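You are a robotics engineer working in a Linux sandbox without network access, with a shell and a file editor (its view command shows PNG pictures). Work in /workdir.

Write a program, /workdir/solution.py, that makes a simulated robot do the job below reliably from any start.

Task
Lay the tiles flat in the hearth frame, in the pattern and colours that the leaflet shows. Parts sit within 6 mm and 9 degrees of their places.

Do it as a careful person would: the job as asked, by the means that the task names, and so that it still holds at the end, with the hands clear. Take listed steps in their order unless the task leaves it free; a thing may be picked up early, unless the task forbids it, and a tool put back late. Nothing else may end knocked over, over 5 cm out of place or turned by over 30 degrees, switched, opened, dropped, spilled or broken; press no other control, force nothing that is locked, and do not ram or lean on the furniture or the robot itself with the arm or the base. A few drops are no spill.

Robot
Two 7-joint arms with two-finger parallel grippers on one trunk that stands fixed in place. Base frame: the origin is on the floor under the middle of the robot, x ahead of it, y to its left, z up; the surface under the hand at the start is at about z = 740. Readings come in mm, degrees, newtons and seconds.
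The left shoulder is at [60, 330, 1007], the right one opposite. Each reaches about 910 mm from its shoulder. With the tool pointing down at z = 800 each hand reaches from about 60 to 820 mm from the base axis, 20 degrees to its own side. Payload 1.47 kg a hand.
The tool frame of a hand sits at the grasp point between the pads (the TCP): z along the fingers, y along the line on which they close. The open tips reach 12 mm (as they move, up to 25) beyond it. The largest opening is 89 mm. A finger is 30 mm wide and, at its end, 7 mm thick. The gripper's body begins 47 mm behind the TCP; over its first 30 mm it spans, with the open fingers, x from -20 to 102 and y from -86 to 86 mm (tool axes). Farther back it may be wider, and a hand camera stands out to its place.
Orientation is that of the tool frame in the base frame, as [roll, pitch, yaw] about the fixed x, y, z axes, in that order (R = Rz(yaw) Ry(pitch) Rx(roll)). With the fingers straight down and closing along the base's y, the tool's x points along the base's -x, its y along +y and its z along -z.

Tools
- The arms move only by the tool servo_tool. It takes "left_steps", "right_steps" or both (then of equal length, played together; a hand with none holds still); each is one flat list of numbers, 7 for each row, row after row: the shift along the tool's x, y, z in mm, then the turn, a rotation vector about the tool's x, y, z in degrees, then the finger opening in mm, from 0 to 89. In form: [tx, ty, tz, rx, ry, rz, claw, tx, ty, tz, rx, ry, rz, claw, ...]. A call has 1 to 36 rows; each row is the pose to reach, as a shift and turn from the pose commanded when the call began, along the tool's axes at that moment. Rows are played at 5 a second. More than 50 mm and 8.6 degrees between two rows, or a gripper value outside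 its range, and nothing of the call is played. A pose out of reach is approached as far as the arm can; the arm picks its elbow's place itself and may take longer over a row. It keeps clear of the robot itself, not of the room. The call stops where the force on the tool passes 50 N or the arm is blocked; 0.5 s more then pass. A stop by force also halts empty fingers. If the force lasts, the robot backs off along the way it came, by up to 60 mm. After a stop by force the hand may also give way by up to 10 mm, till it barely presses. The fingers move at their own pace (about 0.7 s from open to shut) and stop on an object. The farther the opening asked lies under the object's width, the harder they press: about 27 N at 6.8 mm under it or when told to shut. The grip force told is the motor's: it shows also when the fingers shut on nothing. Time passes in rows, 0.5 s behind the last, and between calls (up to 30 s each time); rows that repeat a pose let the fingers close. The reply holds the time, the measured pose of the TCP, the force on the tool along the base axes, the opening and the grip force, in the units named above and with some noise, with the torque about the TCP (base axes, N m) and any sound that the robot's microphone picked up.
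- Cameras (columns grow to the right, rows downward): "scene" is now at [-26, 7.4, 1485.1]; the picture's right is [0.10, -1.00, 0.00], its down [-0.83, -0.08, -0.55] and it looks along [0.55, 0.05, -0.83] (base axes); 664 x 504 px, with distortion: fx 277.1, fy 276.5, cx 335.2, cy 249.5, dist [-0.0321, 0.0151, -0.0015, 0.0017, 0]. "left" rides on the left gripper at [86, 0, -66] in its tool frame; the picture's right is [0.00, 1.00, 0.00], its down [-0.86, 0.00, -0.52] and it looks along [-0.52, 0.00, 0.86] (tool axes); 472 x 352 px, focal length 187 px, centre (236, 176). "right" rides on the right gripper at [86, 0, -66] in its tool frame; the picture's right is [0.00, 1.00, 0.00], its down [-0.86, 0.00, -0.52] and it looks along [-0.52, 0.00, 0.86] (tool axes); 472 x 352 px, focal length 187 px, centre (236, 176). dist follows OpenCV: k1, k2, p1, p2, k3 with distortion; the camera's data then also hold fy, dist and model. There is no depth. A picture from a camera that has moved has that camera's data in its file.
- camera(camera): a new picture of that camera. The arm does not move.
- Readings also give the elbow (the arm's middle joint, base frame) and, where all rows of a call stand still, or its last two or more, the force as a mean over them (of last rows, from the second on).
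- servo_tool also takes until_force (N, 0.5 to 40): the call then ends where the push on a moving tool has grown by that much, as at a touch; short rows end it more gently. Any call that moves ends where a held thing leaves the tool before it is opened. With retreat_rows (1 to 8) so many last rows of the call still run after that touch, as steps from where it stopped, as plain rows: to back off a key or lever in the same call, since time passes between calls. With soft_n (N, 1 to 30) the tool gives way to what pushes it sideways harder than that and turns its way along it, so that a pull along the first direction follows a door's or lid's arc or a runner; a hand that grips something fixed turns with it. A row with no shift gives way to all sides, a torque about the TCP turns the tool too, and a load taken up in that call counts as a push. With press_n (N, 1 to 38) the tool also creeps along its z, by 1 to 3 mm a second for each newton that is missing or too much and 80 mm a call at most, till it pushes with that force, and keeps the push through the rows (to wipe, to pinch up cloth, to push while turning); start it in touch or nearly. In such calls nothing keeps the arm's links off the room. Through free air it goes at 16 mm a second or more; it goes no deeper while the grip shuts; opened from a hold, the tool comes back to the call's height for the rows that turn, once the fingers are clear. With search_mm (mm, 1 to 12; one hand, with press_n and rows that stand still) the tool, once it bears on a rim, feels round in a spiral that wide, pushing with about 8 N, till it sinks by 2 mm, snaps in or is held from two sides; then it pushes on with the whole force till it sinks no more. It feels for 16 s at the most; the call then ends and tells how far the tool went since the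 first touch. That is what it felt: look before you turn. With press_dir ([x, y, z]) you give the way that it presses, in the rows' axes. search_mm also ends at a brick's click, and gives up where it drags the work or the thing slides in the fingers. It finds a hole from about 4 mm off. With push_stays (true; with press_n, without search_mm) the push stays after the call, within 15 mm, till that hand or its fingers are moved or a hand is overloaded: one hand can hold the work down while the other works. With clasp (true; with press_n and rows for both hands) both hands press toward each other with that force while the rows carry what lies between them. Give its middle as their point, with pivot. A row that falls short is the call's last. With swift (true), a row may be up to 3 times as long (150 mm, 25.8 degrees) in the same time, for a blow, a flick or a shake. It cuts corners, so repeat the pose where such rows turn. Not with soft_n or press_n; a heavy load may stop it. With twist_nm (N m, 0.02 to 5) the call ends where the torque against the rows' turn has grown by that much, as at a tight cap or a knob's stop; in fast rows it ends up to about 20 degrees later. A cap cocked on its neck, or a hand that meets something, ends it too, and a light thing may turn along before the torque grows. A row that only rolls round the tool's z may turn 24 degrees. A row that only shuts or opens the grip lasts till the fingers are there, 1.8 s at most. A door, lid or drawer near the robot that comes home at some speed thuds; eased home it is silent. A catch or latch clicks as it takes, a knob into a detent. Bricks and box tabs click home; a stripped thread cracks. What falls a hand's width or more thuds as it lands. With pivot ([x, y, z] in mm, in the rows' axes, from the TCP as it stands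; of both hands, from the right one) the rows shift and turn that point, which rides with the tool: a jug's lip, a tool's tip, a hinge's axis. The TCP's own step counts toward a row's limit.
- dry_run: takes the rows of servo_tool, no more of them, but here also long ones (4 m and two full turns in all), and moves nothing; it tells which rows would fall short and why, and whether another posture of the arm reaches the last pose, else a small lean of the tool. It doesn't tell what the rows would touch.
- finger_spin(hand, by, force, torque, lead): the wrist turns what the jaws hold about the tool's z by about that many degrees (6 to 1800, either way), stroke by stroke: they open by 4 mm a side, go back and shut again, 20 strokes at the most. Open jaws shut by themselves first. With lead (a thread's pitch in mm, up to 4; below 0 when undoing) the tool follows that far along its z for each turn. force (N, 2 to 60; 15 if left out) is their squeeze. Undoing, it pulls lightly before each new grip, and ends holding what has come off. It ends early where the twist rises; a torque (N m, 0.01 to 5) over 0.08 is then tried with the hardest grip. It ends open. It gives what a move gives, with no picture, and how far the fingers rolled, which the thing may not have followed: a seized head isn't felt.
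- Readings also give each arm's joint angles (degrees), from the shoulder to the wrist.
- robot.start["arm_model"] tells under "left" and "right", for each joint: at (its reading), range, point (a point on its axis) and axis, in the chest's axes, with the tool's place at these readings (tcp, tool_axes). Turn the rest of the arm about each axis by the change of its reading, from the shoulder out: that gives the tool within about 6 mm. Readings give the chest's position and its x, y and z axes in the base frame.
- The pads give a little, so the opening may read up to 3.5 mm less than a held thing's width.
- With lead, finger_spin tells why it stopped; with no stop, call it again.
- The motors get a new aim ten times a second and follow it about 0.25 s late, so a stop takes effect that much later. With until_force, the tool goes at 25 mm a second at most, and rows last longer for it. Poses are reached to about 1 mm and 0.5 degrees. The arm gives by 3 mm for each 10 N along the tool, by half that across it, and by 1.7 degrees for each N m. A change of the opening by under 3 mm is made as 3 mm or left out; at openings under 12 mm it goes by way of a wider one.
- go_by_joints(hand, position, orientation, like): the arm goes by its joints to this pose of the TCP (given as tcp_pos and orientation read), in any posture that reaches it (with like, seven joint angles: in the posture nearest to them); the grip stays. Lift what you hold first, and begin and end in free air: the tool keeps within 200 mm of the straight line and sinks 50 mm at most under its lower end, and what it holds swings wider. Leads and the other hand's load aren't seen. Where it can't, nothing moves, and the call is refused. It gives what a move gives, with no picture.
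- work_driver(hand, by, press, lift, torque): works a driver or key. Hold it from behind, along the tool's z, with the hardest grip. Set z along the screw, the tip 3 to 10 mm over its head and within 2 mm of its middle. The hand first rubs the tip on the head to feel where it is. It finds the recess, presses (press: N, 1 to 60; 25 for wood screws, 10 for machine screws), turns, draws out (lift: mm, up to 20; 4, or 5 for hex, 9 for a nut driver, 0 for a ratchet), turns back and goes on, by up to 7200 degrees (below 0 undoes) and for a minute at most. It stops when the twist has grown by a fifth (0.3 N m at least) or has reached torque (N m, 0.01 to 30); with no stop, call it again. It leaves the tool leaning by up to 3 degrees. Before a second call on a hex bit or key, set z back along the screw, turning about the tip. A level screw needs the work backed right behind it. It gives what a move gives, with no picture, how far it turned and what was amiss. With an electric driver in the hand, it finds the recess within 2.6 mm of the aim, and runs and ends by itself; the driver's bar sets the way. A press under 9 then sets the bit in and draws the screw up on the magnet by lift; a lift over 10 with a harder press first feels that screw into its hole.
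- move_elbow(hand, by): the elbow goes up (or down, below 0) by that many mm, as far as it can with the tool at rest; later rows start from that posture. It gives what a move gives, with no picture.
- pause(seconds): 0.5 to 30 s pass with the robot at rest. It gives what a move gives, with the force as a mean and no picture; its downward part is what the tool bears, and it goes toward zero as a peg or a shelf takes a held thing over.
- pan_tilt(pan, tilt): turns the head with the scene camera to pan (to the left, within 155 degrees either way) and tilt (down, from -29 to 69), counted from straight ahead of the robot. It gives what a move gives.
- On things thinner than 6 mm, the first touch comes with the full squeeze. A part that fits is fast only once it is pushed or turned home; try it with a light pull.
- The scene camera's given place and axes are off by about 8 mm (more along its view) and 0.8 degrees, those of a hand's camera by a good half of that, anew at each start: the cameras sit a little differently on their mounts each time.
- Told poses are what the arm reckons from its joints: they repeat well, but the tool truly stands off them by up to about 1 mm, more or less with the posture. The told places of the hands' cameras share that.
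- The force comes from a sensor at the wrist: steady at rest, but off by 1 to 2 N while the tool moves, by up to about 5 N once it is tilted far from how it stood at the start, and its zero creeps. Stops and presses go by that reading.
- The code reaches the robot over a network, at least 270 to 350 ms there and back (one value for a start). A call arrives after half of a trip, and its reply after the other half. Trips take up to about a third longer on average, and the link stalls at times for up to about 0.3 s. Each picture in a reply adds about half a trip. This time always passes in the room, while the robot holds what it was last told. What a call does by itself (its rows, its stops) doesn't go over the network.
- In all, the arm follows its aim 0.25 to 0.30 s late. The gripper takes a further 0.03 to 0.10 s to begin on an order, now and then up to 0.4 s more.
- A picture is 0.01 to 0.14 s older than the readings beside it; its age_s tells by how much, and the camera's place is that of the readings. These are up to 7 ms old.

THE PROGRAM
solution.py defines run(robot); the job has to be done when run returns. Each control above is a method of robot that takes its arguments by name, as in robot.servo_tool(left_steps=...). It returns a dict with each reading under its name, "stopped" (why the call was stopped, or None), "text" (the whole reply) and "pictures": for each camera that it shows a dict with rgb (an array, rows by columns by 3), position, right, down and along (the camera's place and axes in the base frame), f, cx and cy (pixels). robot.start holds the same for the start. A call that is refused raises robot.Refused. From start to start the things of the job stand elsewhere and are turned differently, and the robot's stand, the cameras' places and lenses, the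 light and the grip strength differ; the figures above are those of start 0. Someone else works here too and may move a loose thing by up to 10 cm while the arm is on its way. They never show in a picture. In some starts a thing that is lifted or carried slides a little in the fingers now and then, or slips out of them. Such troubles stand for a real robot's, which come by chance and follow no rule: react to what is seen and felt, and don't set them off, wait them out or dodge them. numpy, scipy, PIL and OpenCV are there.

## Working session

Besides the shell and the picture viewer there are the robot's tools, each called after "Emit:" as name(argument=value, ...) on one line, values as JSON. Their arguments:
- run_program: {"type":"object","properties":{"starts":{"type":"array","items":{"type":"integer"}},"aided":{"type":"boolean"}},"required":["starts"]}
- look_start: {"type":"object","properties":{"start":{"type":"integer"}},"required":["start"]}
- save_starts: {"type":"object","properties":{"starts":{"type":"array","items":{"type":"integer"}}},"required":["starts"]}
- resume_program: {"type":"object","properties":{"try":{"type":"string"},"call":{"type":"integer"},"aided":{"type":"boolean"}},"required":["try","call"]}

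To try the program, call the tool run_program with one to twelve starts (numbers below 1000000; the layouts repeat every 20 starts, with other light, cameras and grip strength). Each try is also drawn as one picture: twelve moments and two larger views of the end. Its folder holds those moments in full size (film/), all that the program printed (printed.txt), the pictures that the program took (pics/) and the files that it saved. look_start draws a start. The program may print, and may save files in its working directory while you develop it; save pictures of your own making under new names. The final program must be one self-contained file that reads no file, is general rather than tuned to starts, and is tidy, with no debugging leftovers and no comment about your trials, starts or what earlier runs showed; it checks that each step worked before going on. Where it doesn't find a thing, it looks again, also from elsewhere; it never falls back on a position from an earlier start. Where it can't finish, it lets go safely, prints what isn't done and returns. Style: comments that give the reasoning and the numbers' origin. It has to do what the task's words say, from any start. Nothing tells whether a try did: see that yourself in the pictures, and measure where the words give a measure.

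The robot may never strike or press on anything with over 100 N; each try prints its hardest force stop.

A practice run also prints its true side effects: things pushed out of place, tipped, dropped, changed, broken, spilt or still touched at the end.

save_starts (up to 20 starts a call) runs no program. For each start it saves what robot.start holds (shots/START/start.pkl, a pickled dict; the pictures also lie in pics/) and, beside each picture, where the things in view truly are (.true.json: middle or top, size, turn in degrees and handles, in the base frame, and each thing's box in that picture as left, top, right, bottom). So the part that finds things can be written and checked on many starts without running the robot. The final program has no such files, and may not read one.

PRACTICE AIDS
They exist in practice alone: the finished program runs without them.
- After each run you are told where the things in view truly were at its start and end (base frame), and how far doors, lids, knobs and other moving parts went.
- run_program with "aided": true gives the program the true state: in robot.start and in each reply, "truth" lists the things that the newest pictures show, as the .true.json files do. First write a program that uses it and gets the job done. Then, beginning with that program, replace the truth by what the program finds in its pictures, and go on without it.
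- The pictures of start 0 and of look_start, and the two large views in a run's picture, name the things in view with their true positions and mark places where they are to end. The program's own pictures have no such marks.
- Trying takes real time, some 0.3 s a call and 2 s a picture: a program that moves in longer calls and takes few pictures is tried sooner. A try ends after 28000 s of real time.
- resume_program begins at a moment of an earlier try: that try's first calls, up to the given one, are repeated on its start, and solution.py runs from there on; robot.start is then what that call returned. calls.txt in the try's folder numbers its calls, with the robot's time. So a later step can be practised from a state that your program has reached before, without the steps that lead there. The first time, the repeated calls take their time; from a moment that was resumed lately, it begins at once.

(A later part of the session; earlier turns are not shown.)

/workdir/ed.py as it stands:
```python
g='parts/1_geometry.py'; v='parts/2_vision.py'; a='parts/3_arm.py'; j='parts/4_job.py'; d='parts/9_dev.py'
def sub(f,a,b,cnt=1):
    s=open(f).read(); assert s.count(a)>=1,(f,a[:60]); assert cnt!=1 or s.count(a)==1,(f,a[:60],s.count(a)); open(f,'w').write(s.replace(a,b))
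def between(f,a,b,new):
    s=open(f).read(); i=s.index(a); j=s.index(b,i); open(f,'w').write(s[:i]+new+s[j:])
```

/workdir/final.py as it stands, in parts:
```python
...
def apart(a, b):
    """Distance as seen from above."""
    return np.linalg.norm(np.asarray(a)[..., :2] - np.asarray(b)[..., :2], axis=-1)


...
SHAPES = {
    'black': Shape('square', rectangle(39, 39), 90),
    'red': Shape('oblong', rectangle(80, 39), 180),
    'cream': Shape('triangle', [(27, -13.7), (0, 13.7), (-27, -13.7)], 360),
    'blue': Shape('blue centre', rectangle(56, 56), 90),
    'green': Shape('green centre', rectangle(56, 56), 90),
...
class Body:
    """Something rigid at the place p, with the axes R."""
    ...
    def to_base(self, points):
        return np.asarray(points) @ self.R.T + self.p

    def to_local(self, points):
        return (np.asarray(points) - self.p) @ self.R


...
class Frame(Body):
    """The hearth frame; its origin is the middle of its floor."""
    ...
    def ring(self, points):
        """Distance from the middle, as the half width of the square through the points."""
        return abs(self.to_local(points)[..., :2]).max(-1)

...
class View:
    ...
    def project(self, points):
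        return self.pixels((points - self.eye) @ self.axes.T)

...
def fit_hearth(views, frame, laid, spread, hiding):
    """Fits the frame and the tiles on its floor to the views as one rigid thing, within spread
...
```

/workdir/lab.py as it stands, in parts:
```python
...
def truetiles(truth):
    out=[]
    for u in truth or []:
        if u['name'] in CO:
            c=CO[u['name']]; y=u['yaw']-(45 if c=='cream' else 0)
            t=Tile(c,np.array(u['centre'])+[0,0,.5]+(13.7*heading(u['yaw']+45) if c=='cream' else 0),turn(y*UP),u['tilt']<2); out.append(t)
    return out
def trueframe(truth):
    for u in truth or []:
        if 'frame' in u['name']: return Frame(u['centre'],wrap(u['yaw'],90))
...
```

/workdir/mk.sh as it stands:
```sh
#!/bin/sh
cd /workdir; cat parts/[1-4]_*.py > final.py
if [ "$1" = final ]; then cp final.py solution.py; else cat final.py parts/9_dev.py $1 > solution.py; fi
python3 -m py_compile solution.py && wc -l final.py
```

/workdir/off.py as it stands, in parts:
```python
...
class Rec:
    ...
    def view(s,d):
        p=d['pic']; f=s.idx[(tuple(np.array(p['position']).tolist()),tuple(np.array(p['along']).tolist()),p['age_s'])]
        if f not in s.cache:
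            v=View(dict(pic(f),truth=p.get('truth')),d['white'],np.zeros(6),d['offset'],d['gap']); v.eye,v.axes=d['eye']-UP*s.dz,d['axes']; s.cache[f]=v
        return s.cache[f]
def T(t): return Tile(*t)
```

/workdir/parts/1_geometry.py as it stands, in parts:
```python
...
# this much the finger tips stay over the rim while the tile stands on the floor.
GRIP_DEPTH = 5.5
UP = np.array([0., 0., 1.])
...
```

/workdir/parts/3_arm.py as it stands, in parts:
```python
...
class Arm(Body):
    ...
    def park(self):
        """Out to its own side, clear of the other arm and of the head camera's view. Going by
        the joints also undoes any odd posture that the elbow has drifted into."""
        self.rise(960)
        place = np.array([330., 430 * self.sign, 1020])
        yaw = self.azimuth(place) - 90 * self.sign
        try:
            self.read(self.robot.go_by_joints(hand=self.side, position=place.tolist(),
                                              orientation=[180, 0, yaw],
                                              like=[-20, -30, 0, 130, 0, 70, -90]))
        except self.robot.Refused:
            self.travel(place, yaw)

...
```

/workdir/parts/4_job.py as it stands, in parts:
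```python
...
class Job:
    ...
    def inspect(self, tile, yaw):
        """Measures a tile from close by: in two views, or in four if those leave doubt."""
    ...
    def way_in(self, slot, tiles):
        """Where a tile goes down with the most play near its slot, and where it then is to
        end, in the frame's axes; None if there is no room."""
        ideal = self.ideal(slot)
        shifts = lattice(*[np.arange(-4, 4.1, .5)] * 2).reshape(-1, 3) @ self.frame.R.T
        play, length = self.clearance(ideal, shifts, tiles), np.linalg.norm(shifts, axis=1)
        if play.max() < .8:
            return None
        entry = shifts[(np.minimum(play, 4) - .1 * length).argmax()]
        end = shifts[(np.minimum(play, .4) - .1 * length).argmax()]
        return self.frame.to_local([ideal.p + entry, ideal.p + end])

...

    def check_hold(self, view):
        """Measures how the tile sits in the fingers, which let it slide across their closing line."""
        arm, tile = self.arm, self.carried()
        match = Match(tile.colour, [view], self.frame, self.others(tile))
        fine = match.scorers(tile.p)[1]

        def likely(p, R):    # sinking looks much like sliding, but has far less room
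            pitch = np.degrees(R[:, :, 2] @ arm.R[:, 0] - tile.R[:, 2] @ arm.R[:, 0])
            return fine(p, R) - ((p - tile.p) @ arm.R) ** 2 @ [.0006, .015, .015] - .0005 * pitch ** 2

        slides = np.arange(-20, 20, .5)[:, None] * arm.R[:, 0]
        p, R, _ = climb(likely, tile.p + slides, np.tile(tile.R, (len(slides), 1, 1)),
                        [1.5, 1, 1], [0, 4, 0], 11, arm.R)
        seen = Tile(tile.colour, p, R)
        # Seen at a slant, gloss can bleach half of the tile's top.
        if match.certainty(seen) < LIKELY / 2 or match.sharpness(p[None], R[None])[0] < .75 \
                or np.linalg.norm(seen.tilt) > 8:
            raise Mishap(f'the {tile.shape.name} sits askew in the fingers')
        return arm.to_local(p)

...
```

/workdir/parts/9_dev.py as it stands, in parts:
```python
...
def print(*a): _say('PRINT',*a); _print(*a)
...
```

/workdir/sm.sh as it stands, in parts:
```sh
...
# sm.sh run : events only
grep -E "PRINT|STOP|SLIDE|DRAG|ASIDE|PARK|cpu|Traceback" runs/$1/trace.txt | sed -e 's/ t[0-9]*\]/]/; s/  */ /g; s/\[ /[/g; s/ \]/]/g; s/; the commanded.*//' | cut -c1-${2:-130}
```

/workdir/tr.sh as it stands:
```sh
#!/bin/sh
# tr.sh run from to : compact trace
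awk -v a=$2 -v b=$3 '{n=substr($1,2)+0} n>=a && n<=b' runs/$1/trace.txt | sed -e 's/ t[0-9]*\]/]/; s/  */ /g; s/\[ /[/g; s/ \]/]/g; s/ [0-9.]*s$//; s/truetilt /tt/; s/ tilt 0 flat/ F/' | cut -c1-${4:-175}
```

View /workdir/v/c.png

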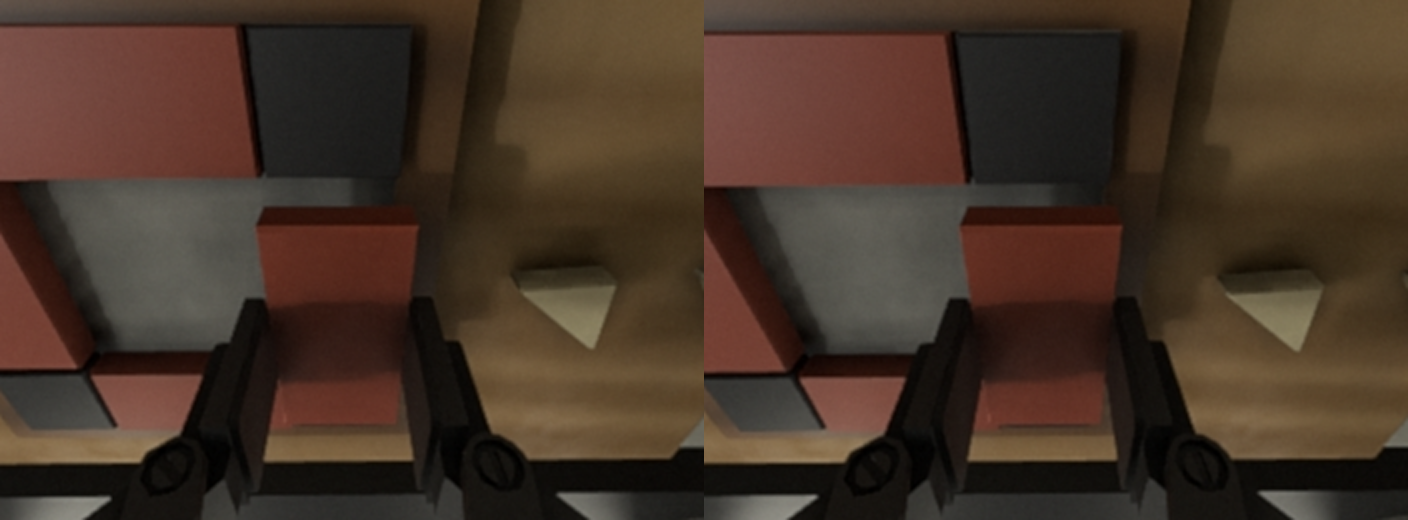

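```bash
cd /workdir && python3 - <<'E'
from ed import *
sub(j,"np.arange(-4, 4.1, .5)","np.arange(-6, 6.1, .5)")
sub(j,"        entry = shifts[(np.minimum(play, 4) - .1 * length).argmax()]\n","        entry = shifts[play > min(play.max(), 4) - .4].mean(0)\n")
E
./mk.sh
cat > ev_p.py <<'E'
from off import *
from lab import trueframe,truetiles
import sys,time,final,types,inspect,textwrap
np.set_printoptions(precision=2,suppress=True)
CL=[]; _c=final.climb
def climb(*a,**k): r=_c(*a,**k); CL.append(r); return r
final.climb=climb
SRC=textwrap.dedent(inspect.getsource(Job.check_hold)); VAR={}
for name,(a,b) in dict(old=('[.0006, .015, .015]','.0005'),p2=('[.0006, .015, .015]','.002'),p6=('[.0006, .015, .015]','.006'),p6z=('[.0006, .015, .04]','.006'),p20=('[.0006, .04, .04]','.02')).items():
    exec(SRC.replace('[.0006, .015, .015]',a).replace('.0005 *',b+' *').replace('def check_hold','def ch'),final.__dict__); VAR[name]=final.ch
E={k:[] for k in VAR}; TT=[]
for run in sys.argv[1:]:
    R=Rec(run)
    for i,r in enumerate(R.rec):
        if r['kind']!='hold': continue
        R.cache={}; v=R.view(r['views'][0]); tf=trueframe(v.picture['truth']); t=T(r['tile']); tt=truetiles(v.picture['truth']); O=[T(o) for o in r['others']]
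        c=[u for u in tt if u.colour==t.colour and apart(u.p,t.p)<30 and u.p[2]>783]
        if not c or tf is None: continue
        u=c[0]; arm=Body(*r['arm']); arm.holding=t; fr=Frame(*r['frame'])
        tilt=min([w for w in v.picture['truth'] if 'tile' in w['name']],key=lambda w:-w['centre'][2])['tilt']; TT.append([tilt,*((u.p-t.p)@arm.R)])
        job=types.SimpleNamespace(arm=arm,frame=fr,carried=lambda:t,others=lambda x:O)
        laid=[o for o in O if o.flat and fr.ring(o.p)<82]
        f,fit=final.fit_hearth([v],fr,laid,8,[t]+[o for o in O if o not in laid]); ef=f.to_base(tf.to_local(u.p))-u.p
        for k,fn in VAR.items():
            try: fn(job,v)
            except Mishap: print('mishap',k,run,r['n'])
            E[k].append([*((CL[-1][0]-u.p-ef)@arm.R)[:2],list(SHAPES).index(t.colour)])
TT=np.array(TT); print('true tilt',np.bincount(TT[:,0].astype(int)),'shift mean',TT[:,1:].mean(0),'std',TT[:,1:].std(0),'big',TT[abs(TT[:,1:]).max(1)>3])
for k,e in E.items():
    e=np.array(e); print(k,*[f"| {e[e[:,2]==c,:2].mean(0)} rms {np.sqrt((e[e[:,2]==c,:2]**2).mean(0))} mx {abs(e[e[:,2]==c,0]).max():.1f}" for c in range(4)])
E
(python3 ev_p.py 015_start7 015_start12 015_start3 015_start8 > v/a.txt &  python3 ev_p.py 015_start13 015_start15 015_start16 015_start18 > v/b.txt; wait); cat v/a.txt v/b.txt
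```

```text
1535 final.py
true tilt [40  9  0  0  0  1] shift mean [ 0.07  0.27 -0.29] std [1.28 1.19 0.76] big [[ 0.    3.    0.72 -0.39]
 [ 5.    2.07  1.33  4.5 ]]
old | [-0.37 -0.15] rms [0.9  1.17] mx 1.8 | [-0.5  -0.22] rms [0.8  0.69] mx 1.8 | [-0.22 -0.28] rms [1.17 1.03] mx 3.3 | [-0.32  0.01] rms [0.41 0.31] mx 0.7
p2 | [-0.52 -0.14] rms [0.93 1.13] mx 1.8 | [-0.45 -0.23] rms [0.71 0.7 ] mx 1.5 | [-0.31 -0.31] rms [1.1  1.02] mx 2.8 | [-0.25 -0.01] rms [0.4  0.32] mx 0.7
p6 | [-0.75 -0.19] rms [1.07 1.16] mx 2.1 | [-0.43 -0.22] rms [0.73 0.67] mx 1.7 | [-0.36 -0.4 ] rms [1.14 0.99] mx 3.0 | [-0.18 -0.03] rms [0.33 0.31] mx 0.5
p6z | [-0.62 -0.14] rms [0.95 1.16] mx 1.9 | [-0.49 -0.21] rms [0.74 0.68] mx 1.8 | [-0.36 -0.41] rms [1.21 0.99] mx 3.4 | [-0.03 -0.06] rms [0.29 0.33] mx 0.4
p20 | [-0.83 -0.39] rms [1.12 1.22] mx 2.4 | [-0.41 -0.32] rms [0.75 0.81] mx 2.0 | [-0.34 -0.41] rms [1.34 1.07] mx 3.6 | [ 0.03 -0.11] rms [0.33 0.47] mx 0.4
true tilt [37 17  1  0  0  0  0  0  0  0  0  0  0  0  0  0  0  0  0  0  0  0  0  0
  0  0  0  0  0  0  0  0  0  0  0  0  0  0  0  0  0  0  0  0  0  0  0  0
  0  0  0  0  0  0  0  0  0  0  0  0  0  0  0  0  0  0  0  0  0  0  0  0
  0  0  0  0  0  0  0  0  0  0  0  0  0  0  0  0  0  0  0  0  0  0  0  0
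  0  0  0  0  0  0  0  0  0  0  0  0  0  0  0  0  0  0  0  0  0  0  0  0
  0  0  0  0  0  0  0  0  0  0  0  0  0  0  0  0  0  0  0  0  0  0  0  0
  0  0  0  0  0  0  0  0  0  0  0  0  0  0  0  0  0  0  0  0  0  0  0  0
  0  0  0  0  0  0  0  0  0  0  0  0  1] shift mean [-0.04  0.54 -0.31] std [2.12 1.84 0.4 ] big [[180.   -13.12  11.73  -0.81]
 [  0.     3.13   0.06  -0.99]]
old | [0.04 0.05] rms [1.03 1.07] mx 1.7 | [-0.64 -0.12] rms [0.9  0.63] mx 1.7 | [ 0.42 -1.06] rms [3.21 3.18] mx 12.6 | [-1.43 -0.14] rms [1.5 0.2] mx 2.0
p2 | [-0.    0.02] rms [0.92 1.05] mx 1.6 | [-0.45 -0.07] rms [0.67 0.6 ] mx 1.3 | [ 0.38 -1.08] rms [3.21 3.2 ] mx 12.5 | [-1.34 -0.14] rms [1.41 0.18] mx 1.8
p6 | [-0.14  0.12] rms [0.89 1.07] mx 1.7 | [-0.38 -0.07] rms [0.64 0.6 ] mx 1.4 | [ 0.28 -1.14] rms [3.24 3.23] mx 12.7 | [-1.26 -0.15] rms [1.34 0.21] mx 1.9
p6z | [-0.01  0.11] rms [0.93 1.07] mx 1.9 | [-0.41 -0.05] rms [0.65 0.62] mx 1.3 | [ 0.33 -1.1 ] rms [3.27 3.23] mx 12.8 | [-1.13 -0.14] rms [1.19 0.19] mx 1.7
p20 | [-0.11 -0.02] rms [0.98 1.06] mx 1.9 | [-0.3  -0.16] rms [0.61 0.59] mx 1.2 | [ 0.33 -1.19] rms [3.29 3.26] mx 12.8 | [-0.97 -0.19] rms [1.04 0.21] mx 1.4
```

```bash
cd /workdir && ./tr.sh 015_start13 465 500 170 | grep -v "locate [7]" | grep -v "locate 4"; ./tr.sh 015_start13 515 530 170 | grep -v "locate [7]" | grep -v "locate 4"; echo; grep -n -B4 "not where" runs/015_start15/trace.txt | cut -c1-200; grep -n -B4 "missed" runs/015_start3/trace.txt | cut -c1-200; for s in 7 12 8 13; do grep -B3 "STOP" runs/015_start$s/trace.txt | grep -E "STOP|take " | sed -e 's/  */ /g; s/the commanded.*//; s/the held.*//' | cut -c1-120; done
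```

```text
[468] locate 2 cream [585. -182.4 758.5] yaw 73.7 F ov 0.93 cert 1.44 flat 1.84 free +0.06 (tilt 3 dz 2.0) | err [-8.2 15.8 0.] -90.3 tt180
[468] take right cost 0 [585. -182.4 784.5] yaw 74 twist 58 [0. 0.] w 27.4 open 39 depth 5.5 True
[473] taken True gap 27.5 off [0.3 -0.1 0.1]
[473] lay [-31.6 31.6] yaw 45
[475] hold [-1.3 0.2 0.5] pitch 2.2 score 1.29 cert 0.99 gap 27.5 | err [0.2 16.5 -1.4] -90.0 tt180
[475] hearth 1 8 moved [0.1 -0.5] 0.1 fit 0.88
[477] feel False [0.1 -0.4 -0.3]
[484] hearth 2 8 moved [-0.1 0.2] -0.1 fit 0.88
[484] locate 2 cream [508. 20.4 771.5] yaw 45.0 F ov 0.92 cert 1.48 flat 1.72 free +0.06 (tilt 4 dz 1.2) | err [1.7 17.1 0.] -90.0 tt180
[484] SEAT cream [-0.4 0.6] [0.7 0.1]
[484] HANDLE blue [714.5 -61.9 758.5] yaw -115.4 F 1 J [39 28 -1 104 1 48 -7]
[488] locate 2 blue [713.6 -62.4 758.5] yaw 64.8 F ov 0.91 cert 1.18 flat 1.52 free +0.01 (tilt 1 dz -0.8) | err [0.6 -1.4 0.] 0.8 tt0
[488] take right cost 107 [713. -62.6 776.4] yaw 155 twist 133 [1. -2.] w 56.3 open 68 depth 10.0 False
[492] PRINT Setback: a finger came down on something by the blue centre.
[493] PARK right [15 61 15 56 -15 63 -127]
[495] SURVEY
[517] hearth 4 15 moved [-0.1 -0.3] 0.0 fit 0.90
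[517] HANDLE blue [694.8 -117.7 758.5] yaw 64.4 F 1 J [7 25 11 110 25 41 -92]
[521] locate 2 blue [693.7 -117.9 758.5] yaw 154.3 F ov 0.92 cert 1.24 flat 1.59 free +0.01 (tilt 1 dz -0.5) | err [0.7 -0.9 0.] 0.3 tt0
[521] take right cost 0 [693.7 -117.9 781.3] yaw 154 twist 136 [0. 0.] w 56.0 open 68 depth 5.5 True
[527] taken True gap 55.8 off [0.6 -0. -0.5]
[527] lay [0. 0.] yaw 135
[528] STOP stopped in row 5 (right hand): the held thing left the tool; the commanded pose is now the measured one
[528] PRINT Setback: the tile slipped out of the fingers.
[529] PARK right [16 42 9 83 -7 56 -122]

65-[118 t251]   SEAT black [ 0.3 -0.7] [0.8 0.2]
66-[118 t251] HANDLE black [ 376.3 -221.1  758.5] yaw -38.6 tilt 0 flat 1 J [ 59  22 -14 113   8  45  41]
67-[122 t259]   locate 2 black [ 311.7 -187.   771.5] yaw 48.4 tilt 0 flat ov 0.66 cert 0.41 flat 0.93 free +0.07 (tilt 23 dz 1.5) | err [-85.3 -32.   13. ] -8.6 truetilt 0 2.2s
68-[126 t266]   locate 4 black [ 304.5 -197.   757.7] yaw -114.1 tilt 46 ODD ov 0.41 cert 0.25 flat 0.45 free +0.12 (tilt 46 dz -0.8) | err [-92.5 -42.   -0.8] 8.9 truetilt 0 4.2s
69:[126 t266] PRINT Setback: the square is not where it was.
76-[136 t293]   SEAT black [ 0.2 -1.3] [1.3 0.8]
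77-[136 t293] HANDLE red [586.8 276.6 758.5] yaw -174.1 tilt 0 flat 4 J [ 29  18 -14 119   7  44 -80]
78-[140 t302]   locate 2 red [586.5 275.7 758.5] yaw -174.2 tilt 0 flat ov 0.94 cert 1.20 flat 1.59 free +0.01 (tilt 3 dz -0.6) | err [0.5 0.7 0. ] -0.2 truetilt 0 1.8s
79-[140 t302]   take left cost 0 [586.5 275.7 783.7] yaw 6 twist 12 [0. 0.] w 39.0 open 51 depth 5.5 True
80:[145 t313] PRINT Setback: the fingers missed the oblong.
[134 t271] take left cost 11 [348.3 -65.8 783.7] yaw 26 twist 80 [0. 0.] w 39.0 open 51 depth 5.5 True
[141 t283] STOP stopped in row 5 (left hand): 
[191 t381] take left cost 0 [547.3 242.1 783.7] yaw -84 twist -74 [0. 0.] w 39.0 open 51 depth 5.5 True
[196 t391] STOP stopped in row 6 (left hand): 
[241 t489] take left cost 0 [618.2 264.2 783.7] yaw -75 twist -68 [0. 0.] w 39.0 open 51 depth 5.5 True
[246 t499] STOP stopped in row 5 (left hand): 
[372 t747] STOP stopped in row 3 (left hand): 
[124 t270] take right cost 6 [ 426.1 -230.3 783.7] yaw 4 twist -11 [0. 0.] w 39.0 open 51 depth 5.5 True
[129 t282] STOP stopped in row 6 (right hand): 
[220 t467] take left cost 2 [706.4 132.9 783.7] yaw 92 twist 109 [0. 0.] w 39.0 open 51 depth 5.5 True
[225 t478] STOP stopped in row 11 (left hand): 
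[276 t596] take right cost 0 [499.5 166.2 783.7] yaw 45 twist -4 [0. 0.] w 39.0 open 51 depth 5.5 True
[281 t608] STOP stopped in row 10 (right hand): 
[385 t854] take right cost 0 [ 666.8 -173.3 784.5] yaw 48 twist 34 [0. 0.] w 27.4 open 39 depth 5.5 True
[392 t869] STOP stopped in row 15 (right hand): 
[122 t256] take right cost 9 [ 290.8 -237.7 783.7] yaw -4 twist -26 [0. 0.] w 39.0 open 51 depth 5.5 True
[127 t267] STOP stopped in row 8 (right hand): 
[459 t963] STOP stopped in row 1 (left hand): 
[511 t1065] take right cost 9 [ 516.6 -247.4 784.5] yaw 41 twist 31 [0. 0.] w 27.4 open 39 depth 5.5 True
[516 t1075] STOP stopped in row 7 (right hand): 
[80 t184] take right cost 11 [396.1 -48.4 783.7] yaw 6 twist -34 [0. 0.] w 39.0 open 51 depth 5.5 True
[85 t196] STOP stopped in row 5 (right hand): 
[184 t378] take right cost 13 [450.3 195.2 783.7] yaw 75 twist 21 [0. 0.] w 39.0 open 51 depth 5.5 True
[189 t389] STOP stopped in row 4 (right hand): 
[295 t588] take left cost 0 [513.1 164.5 783.7] yaw -45 twist -25 [0. 0.] w 39.0 open 51 depth 5.5 True
[302 t603] STOP stopped in row 12 (left hand): 
[434 t864] take right cost 139 [ 666.2 -249.1 784.5] yaw 221 twist -147 [0. 0.] w 27.4 open 39 depth 5.5 True
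[439 t874] STOP stopped in row 8 (right hand): 
[521 t1069] take right cost 0 [ 693.7 -117.9 781.3] yaw 154 twist 136 [0. 0.] w 56.0 open 68 depth 5.5 True
[528 t1082] STOP stopped in row 5 (right hand): 
[557 t1161] take right cost 0 [ 694.1 -118.2 781.3] yaw 242 twist -137 [0. 0.] w 56.0 open 68 depth 5.5 True
[562 t1172] STOP stopped in row 5 (right hand): 
```

```bash
cd /workdir && cat > z7.py <<'E'
from off import *
import sys
np.set_printoptions(precision=1,suppress=True)
R=Rec(sys.argv[1]); ns=list(map(int,sys.argv[2:])); rows=[]
for r in R.rec:
    if r['kind']=='locate' and r['n'] in ns and len(r['views'])<=2:
        t=T(r['out']); row=[]
        for d in r['views']:
            v=R.view(d); c=v.project(t.p[None])[0].astype(int); im=np.pad(v.picture['rgb'],((60,60),(60,60),(0,0)))[c[1]+10:c[1]+110,c[0]+10:c[0]+110,::-1]
            row.append(cv2.resize(im,None,fx=3.5,fy=3.5,interpolation=cv2.INTER_CUBIC))
        rows.append(np.vstack(row))
cv2.imwrite('v/c.png',np.hstack(rows))
E
./tr.sh 015_start13 340 490 110 | grep "locate 2 cream"; python3 z7.py 015_start13 $(./tr.sh 015_start13 400 490 110 | grep "locate 2 cream" | sed 's/\[\([0-9]*\).*/\1/' | tail -4)
```

```text
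[370] locate 2 cream [667.4 -173.5 758.5] yaw -131.8 F ov 0.88 cert 1.31 flat 1.75 free +0.03 (tilt 3 dz 1.6) 
[387] locate 2 cream [571.5 -43.1 771.5] yaw -134.4 F ov 0.91 cert 1.57 flat 1.75 free +0.00 (tilt 3 dz -0.1) 
[391] locate 2 cream [484.6 -180.4 758.5] yaw -163.7 F ov 0.90 cert 1.43 flat 1.80 free +0.03 (tilt 4 dz 1.7) 
[408] locate 2 cream [507.9 -43.2 771.5] yaw 135.4 F ov 0.90 cert 1.47 flat 1.70 free +-0.00 (tilt 0 dz 0.2) |
[412] locate 2 cream [521.3 -249.5 758.5] yaw -137.1 F ov 0.86 cert 1.29 flat 1.71 free +0.04 (tilt 5 dz 1.5) 
[429] locate 2 cream [571.4 20.4 771.5] yaw -44.1 F ov 0.91 cert 1.52 flat 1.76 free +0.01 (tilt 1 dz 1.3) | e
[434] locate 2 cream [666.2 -249.1 758.5] yaw -139.0 F ov 0.92 cert 1.47 flat 1.82 free +0.04 (tilt 5 dz 1.4) 
[468] locate 2 cream [585. -182.4 758.5] yaw 73.7 F ov 0.93 cert 1.44 flat 1.84 free +0.06 (tilt 3 dz 2.0) | e
[484] locate 2 cream [508. 20.4 771.5] yaw 45.0 F ov 0.92 cert 1.48 flat 1.72 free +0.06 (tilt 4 dz 1.2) | err
```

View /workdir/v/c.png

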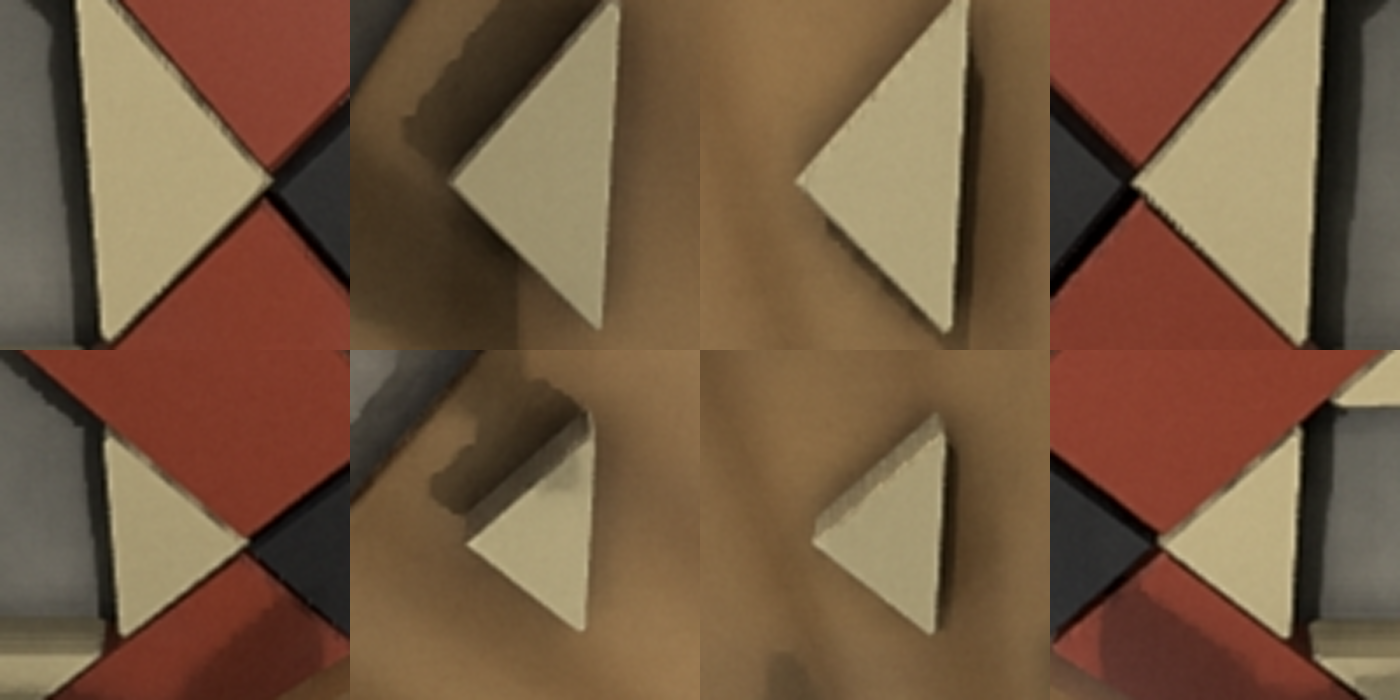

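```bash
cd /workdir && python3 - <<'E'
from ed import *
sub(j,"- .0005 * pitch ** 2","- .002 * pitch ** 2")
sub(a,"place = np.array([330., 430 * self.sign, 1020])","place = np.array([270., 560 * self.sign, 1020])")
sub(a,"like=[-20, -30, 0, 130, 0, 70, -90]","like=[-45, -30, 0, 130, 0, 70, -90]")
E
grep -n -A14 "def park" parts/3_arm.py; grep -h "PARK" runs/015_start*/trace.txt | grep -E "\[-14 " | head -4; python3 - <<'E'
import pickle
s=pickle.load(open('/workdir/shots/0/start.pkl','rb'))
for side in ('left','right'):
    m=s['arm_model'][side]; print(side, {k:(v if k!='joints' else v[:2]) for k,v in m.items()} if isinstance(m,dict) else m[:2])
E
```

```text
163:    def park(self):
164-        """Out to its own side, clear of the other arm and of the head camera's view. Going by
165-        the joints also undoes any odd posture that the elbow has drifted into."""
166-        self.rise(960)
167-        place = np.array([270., 560 * self.sign, 1020])
168-        yaw = self.azimuth(place) - 90 * self.sign
169-        try:
170-            self.read(self.robot.go_by_joints(hand=self.side, position=place.tolist(),
171-                                              orientation=[180, 0, yaw],
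172-                                              like=[-45, -30, 0, 130, 0, 70, -90]))
173-        except self.robot.Refused:
174-            self.travel(place, yaw)
175-
176-    def snap(self):
177-        picture = self.robot.camera(camera=self.side)['pictures'][self.side]
[228 t486] PARK left [-14 -38  -5 141  -3  77 -87]
[305 t610] PARK left [-14 -38  -5 142  -3  77 -87]
[412 t866] PARK right [-14  21  34 122  17  34 -85]
[462 t970] PARK left [-14 -38  -5 141  -3  77 -87]
left {'at': [24.91, 4.89, 12.61, 102.2, -1.14, 73.03, -142.23], 'range': [[-175.0, 175.0], [-116.0, 118.0], [-175.0, 175.0], [-3.0, 181.0], [-175.0, 175.0], [-95.0, 178.0], [-175.0, 175.0]], 'point': [[60.0, 330.0, 0.0], [60.0, 330.0, 0.0], [82.7, 319.5, 291.9], [124.1, 287.6, 287.6], [401.8, 74.2, 261.7], [401.8, 74.2, 261.7], [461.9, 27.6, 164.7]], 'axis': [[0.0, 0.0, -1.0], [0.4212, 0.907, 0.0], [-0.0773, 0.0359, -0.9964], [0.6082, 0.7935, -0.0186], [-0.7558, 0.5862, 0.2918], [0.6129, 0.7901, 0.0004], [-0.0002, -0.0003, 1.0]], 'slides': [False, False, False, False, False, False, False], 'tcp': [461.9, 27.6, 14.9], 'tool_axes': [[-1.0, 0.0005, -0.0002], [0.0005, 1.0, 0.0003], [0.0002, 0.0003, -1.0]]}
right {'at': [-61.41, -39.81, 43.83, 129.79, 26.58, 82.14, 151.13], 'range': [[-175.0, 175.0], [-116.0, 118.0], [-175.0, 175.0], [-3.0, 181.0], [-175.0, 175.0], [-95.0, 178.0], [-175.0, 175.0]], 'point': [[60.0, -330.0, 0.0], [60.0, -330.0, 0.0], [-29.8, -165.3, 225.1], [16.1, -173.4, 249.3], [338.1, -311.7, 271.2], [338.1, -311.7, 271.2], [404.6, -348.5, 174.2]], 'axis': [[0.0, 0.0, 1.0], [0.8781, 0.4785, 0.0], [-0.3064, 0.5622, 0.7681], [0.3789, 0.8123, -0.4434], [0.8671, -0.479, -0.1366], [0.4836, 0.8753, -0.0001], [0.0001, -0.0002, -1.0]], 'slides': [False, False, False, False, False, False, False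], 'tcp': [404.7, -348.5, 24.4], 'tool_axes': [[-1.0, 0.0009, -0.0001], [0.0009, 1.0, -0.0002], [0.0001, -0.0002, -1.0]]}
```

```bash
cd /workdir && sed -i 's/^GRIP_DEPTH = 5.5/GRIP_DEPTH = 9.5/' parts/1_geometry.py && ./mk.sh && sed -i 's/^GRIP_DEPTH = 9.5/GRIP_DEPTH = 5.5/' parts/1_geometry.py && grep -n "^GRIP_DEPTH" solution.py parts/1_geometry.py
```

```text
1535 final.py
solution.py:29:GRIP_DEPTH = 9.5
parts/1_geometry.py:29:GRIP_DEPTH = 5.5
```

Emit:
run_program(starts=[13,12,8], aided=true)

```text
start 13: the program ran to its end; ended at 1097 s after 507 calls; force stops 0; side effects: none; picture: runs/016_start13/film.png
truly, at the start (base frame, mm): square tile middle [406.0, -157.0, 758.0], turned 69.0 degrees; oblong tile middle [595.0, 145.0, 758.0], turned -58.0 degrees; triangle tile middle [481.0, -167.0, 758.0], turned -119.0 degrees; square tile middle [396.0, -47.0, 758.0], turned -174.0 degrees; oblong tile middle [450.0, 196.0, 758.0], turned 74.0 degrees; triangle tile middle [513.0, -239.0, 758.0], turned -92.0 degrees; square tile middle [565.0, -169.0, 758.0], turned -54.0 degrees; oblong tile middle [686.0, 159.0, 758.0], turned -61.0 degrees; triangle tile middle [658.0, -164.0, 758.0], turned -87.0 degrees; square tile middle [585.0, -238.0, 758.0], turned -92.0 degrees; oblong tile middle [705.0, 256.0, 758.0], turned 152.0 degrees; triangle tile middle [658.0, -239.0, 758.0], turned -94.0 degrees; centre tile middle [713.0, -61.0, 758.0], turned -116.0 degrees; hearth frame middle [540.0, -10.0, 761.0], turned -90.0 degrees; spare tile middle [700.0, 40.0, 758.0], turned -86.0 degrees; tiling board middle [675.0, -10.0, 746.0], turned -90.0 degrees
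truly, at the end (base frame, mm): square tile middle [481.0, 54.0, 771.0], turned 90.0 degrees; oblong tile middle [543.0, 53.0, 771.0], turned 0.0 degrees; triangle tile middle [565.0, -31.0, 771.0], turned -88.0 degrees; square tile middle [481.0, -69.0, 771.0], turned 180.0 degrees; oblong tile middle [481.0, -8.0, 771.0], turned 90.0 degrees; triangle tile middle [521.0, -31.0, 771.0], turned -180.0 degrees; square tile middle [604.0, -70.0, 771.0], turned -90.0 degrees; oblong tile middle [541.0, -70.0, 771.0], turned 0.0 degrees; triangle tile middle [565.0, 14.0, 771.0], turned 2.0 degrees; square tile middle [604.0, 53.0, 771.0], turned 0.0 degrees; oblong tile middle [604.0, -9.0, 771.0], turned 90.0 degrees; triangle tile middle [521.0, 15.0, 771.0], turned 90.0 degrees; centre tile middle [541.0, -7.0, 771.0], turned -134.0 degrees; orange t-shirt middle [558.0, 436.0, 788.0], its own corners (two of the hem, then the upper outer ends) [[566.0, 343.0, 747.0], [539.0, 447.0, 746.0], [687.0, 356.0, 756.0], [498.0, 367.0, 745.0]], the middle of its top edge [590.0, 547.0, 749.0], 12% lying open; laundry tote middle [580.0, 445.0, 782.0], turned -90.0 degrees; folded orange t-shirt middle [601.0, -458.0, 769.0], turned -89.0 degrees
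The leaflet shows a blue centre.
Setback: the laid tiles leave no room for the next.
Setback: the laid tiles leave no room for the next.
Setback: the laid tiles leave no room for the next.
All 13 tiles lie in their places.

start 12: the program ran to its end; ended at 920 s after 432 calls; force stops 0; side effects: none; picture: runs/016_start12/film.png
truly, at the start (base frame, mm): square tile middle [408.0, -127.0, 758.0], turned 3.0 degrees; oblong tile middle [450.0, 208.0, 758.0], turned 82.0 degrees; triangle tile middle [513.0, -164.0, 758.0], turned -85.0 degrees; square tile middle [426.0, -229.0, 758.0], turned -85.0 degrees; oblong tile middle [515.0, 175.0, 758.0], turned -85.0 degrees; triangle tile middle [513.0, -239.0, 758.0], turned -92.0 degrees; square tile middle [590.0, -185.0, 758.0], turned 25.0 degrees; oblong tile middle [537.0, 272.0, 755.0], turned 148.0 degrees; triangle tile middle [658.0, -164.0, 758.0], turned -87.0 degrees; square tile middle [728.0, -188.0, 758.0], turned 151.0 degrees; oblong tile middle [707.0, 134.0, 758.0], turned -89.0 degrees; triangle tile middle [658.0, -239.0, 758.0], turned -94.0 degrees; centre tile middle [688.0, -71.0, 758.0], turned 103.0 degrees; hearth frame middle [540.0, -10.0, 761.0], turned -90.0 degrees; tiling board middle [675.0, -10.0, 746.0], turned -90.0 degrees; folded orange t-shirt middle [601.0, -458.0, 769.0], turned -89.0 degrees
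truly, at the end (base frame, mm): square tile middle [479.0, -71.0, 771.0], turned 0.0 degrees; oblong tile middle [602.0, -10.0, 771.0], turned 89.0 degrees; triangle tile middle [563.0, -31.0, 771.0], turned -90.0 degrees; square tile middle [480.0, 52.0, 771.0], turned -90.0 degrees; oblong tile middle [479.0, -9.0, 771.0], turned -90.0 degrees; triangle tile middle [519.0, -32.0, 771.0], turned -178.0 degrees; square tile middle [602.0, -72.0, 771.0], turned 0.0 degrees; oblong tile middle [541.0, -70.0, 771.0], turned -179.0 degrees; triangle tile middle [564.0, 12.0, 771.0], turned 1.0 degrees; square tile middle [603.0, 51.0, 771.0], turned 180.0 degrees; oblong tile middle [542.0, 50.0, 771.0], turned -180.0 degrees; triangle tile middle [518.0, 11.0, 771.0], turned 90.0 degrees; centre tile middle [540.0, -9.0, 771.0], turned 135.0 degrees; orange t-shirt middle [558.0, 436.0, 788.0], its own corners (two of the hem, then the upper outer ends) [[566.0, 343.0, 747.0], [539.0, 447.0, 746.0], [687.0, 356.0, 756.0], [498.0, 367.0, 745.0]], the middle of its top edge [590.0, 547.0, 749.0], 12% lying open; laundry tote middle [580.0, 445.0, 782.0], turned -90.0 degrees; folded orange t-shirt middle [601.0, -458.0, 769.0], turned -89.0 degrees
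The leaflet shows a blue centre.
All 13 tiles lie in their places.

start 8: the program ran to its end; ended at 1024 s after 474 calls; force stops 0; side effects: none; picture: runs/016_start8/film.png
truly, at the start (base frame, mm): square tile middle [271.0, -149.0, 758.0], turned -34.0 degrees; oblong tile middle [296.0, 158.0, 758.0], turned 81.0 degrees; triangle tile middle [356.0, -152.0, 758.0], turned 120.0 degrees; square tile middle [290.0, -238.0, 758.0], turned -94.0 degrees; oblong tile middle [361.0, 267.0, 757.0], turned -92.0 degrees; triangle tile middle [363.0, -239.0, 758.0], turned -92.0 degrees; square tile middle [447.0, -147.0, 758.0], turned 93.0 degrees; oblong tile middle [475.0, 266.0, 756.0], turned -11.0 degrees; triangle tile middle [525.0, -178.0, 758.0], turned 124.0 degrees; square tile middle [435.0, -238.0, 758.0], turned -92.0 degrees; oblong tile middle [431.0, 157.0, 758.0], turned 177.0 degrees; triangle tile middle [508.0, -239.0, 758.0], turned -94.0 degrees; centre tile middle [548.0, -107.0, 758.0], turned -84.0 degrees; folded orange t-shirt middle [451.0, -457.0, 769.0], turned -89.0 degrees; folded orange t-shirt middle [457.0, -453.0, 749.0], turned -91.0 degrees; hearth frame middle [390.0, -10.0, 761.0], turned -90.0 degrees
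truly, at the end (base frame, mm): square tile middle [328.0, -72.0, 771.0], turned 0.0 degrees; oblong tile middle [329.0, -11.0, 771.0], turned 90.0 degrees; triangle tile middle [367.0, -33.0, 771.0], turned -180.0 degrees; square tile middle [329.0, 52.0, 771.0], turned -90.0 degrees; oblong tile middle [452.0, -11.0, 771.0], turned -90.0 degrees; triangle tile middle [413.0, -33.0, 771.0], turned -89.0 degrees; square tile middle [451.0, -72.0, 771.0], turned 90.0 degrees; oblong tile middle [390.0, -72.0, 771.0], turned 0.0 degrees; triangle tile middle [368.0, 13.0, 771.0], turned 90.0 degrees; square tile middle [452.0, 50.0, 771.0], turned 0.0 degrees; oblong tile middle [390.0, 51.0, 771.0], turned -180.0 degrees; triangle tile middle [413.0, 13.0, 771.0], turned 0.0 degrees; centre tile middle [391.0, -11.0, 771.0], turned -45.0 degrees; orange t-shirt middle [408.0, 437.0, 788.0], its own corners (two of the hem, then the upper outer ends) [[416.0, 343.0, 747.0], [389.0, 447.0, 746.0], [537.0, 356.0, 756.0], [348.0, 368.0, 745.0]], the middle of its top edge [440.0, 547.0, 749.0], 12% lying open; laundry tote middle [430.0, 445.0, 782.0], turned -90.0 degrees; folded orange t-shirt middle [451.0, -457.0, 769.0], turned -89.0 degrees
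The leaflet shows a blue centre.
Setback: the tile slipped out of the fingers.
Setback: the tile slipped out of the fingers.
All 13 tiles lie in their places.
```

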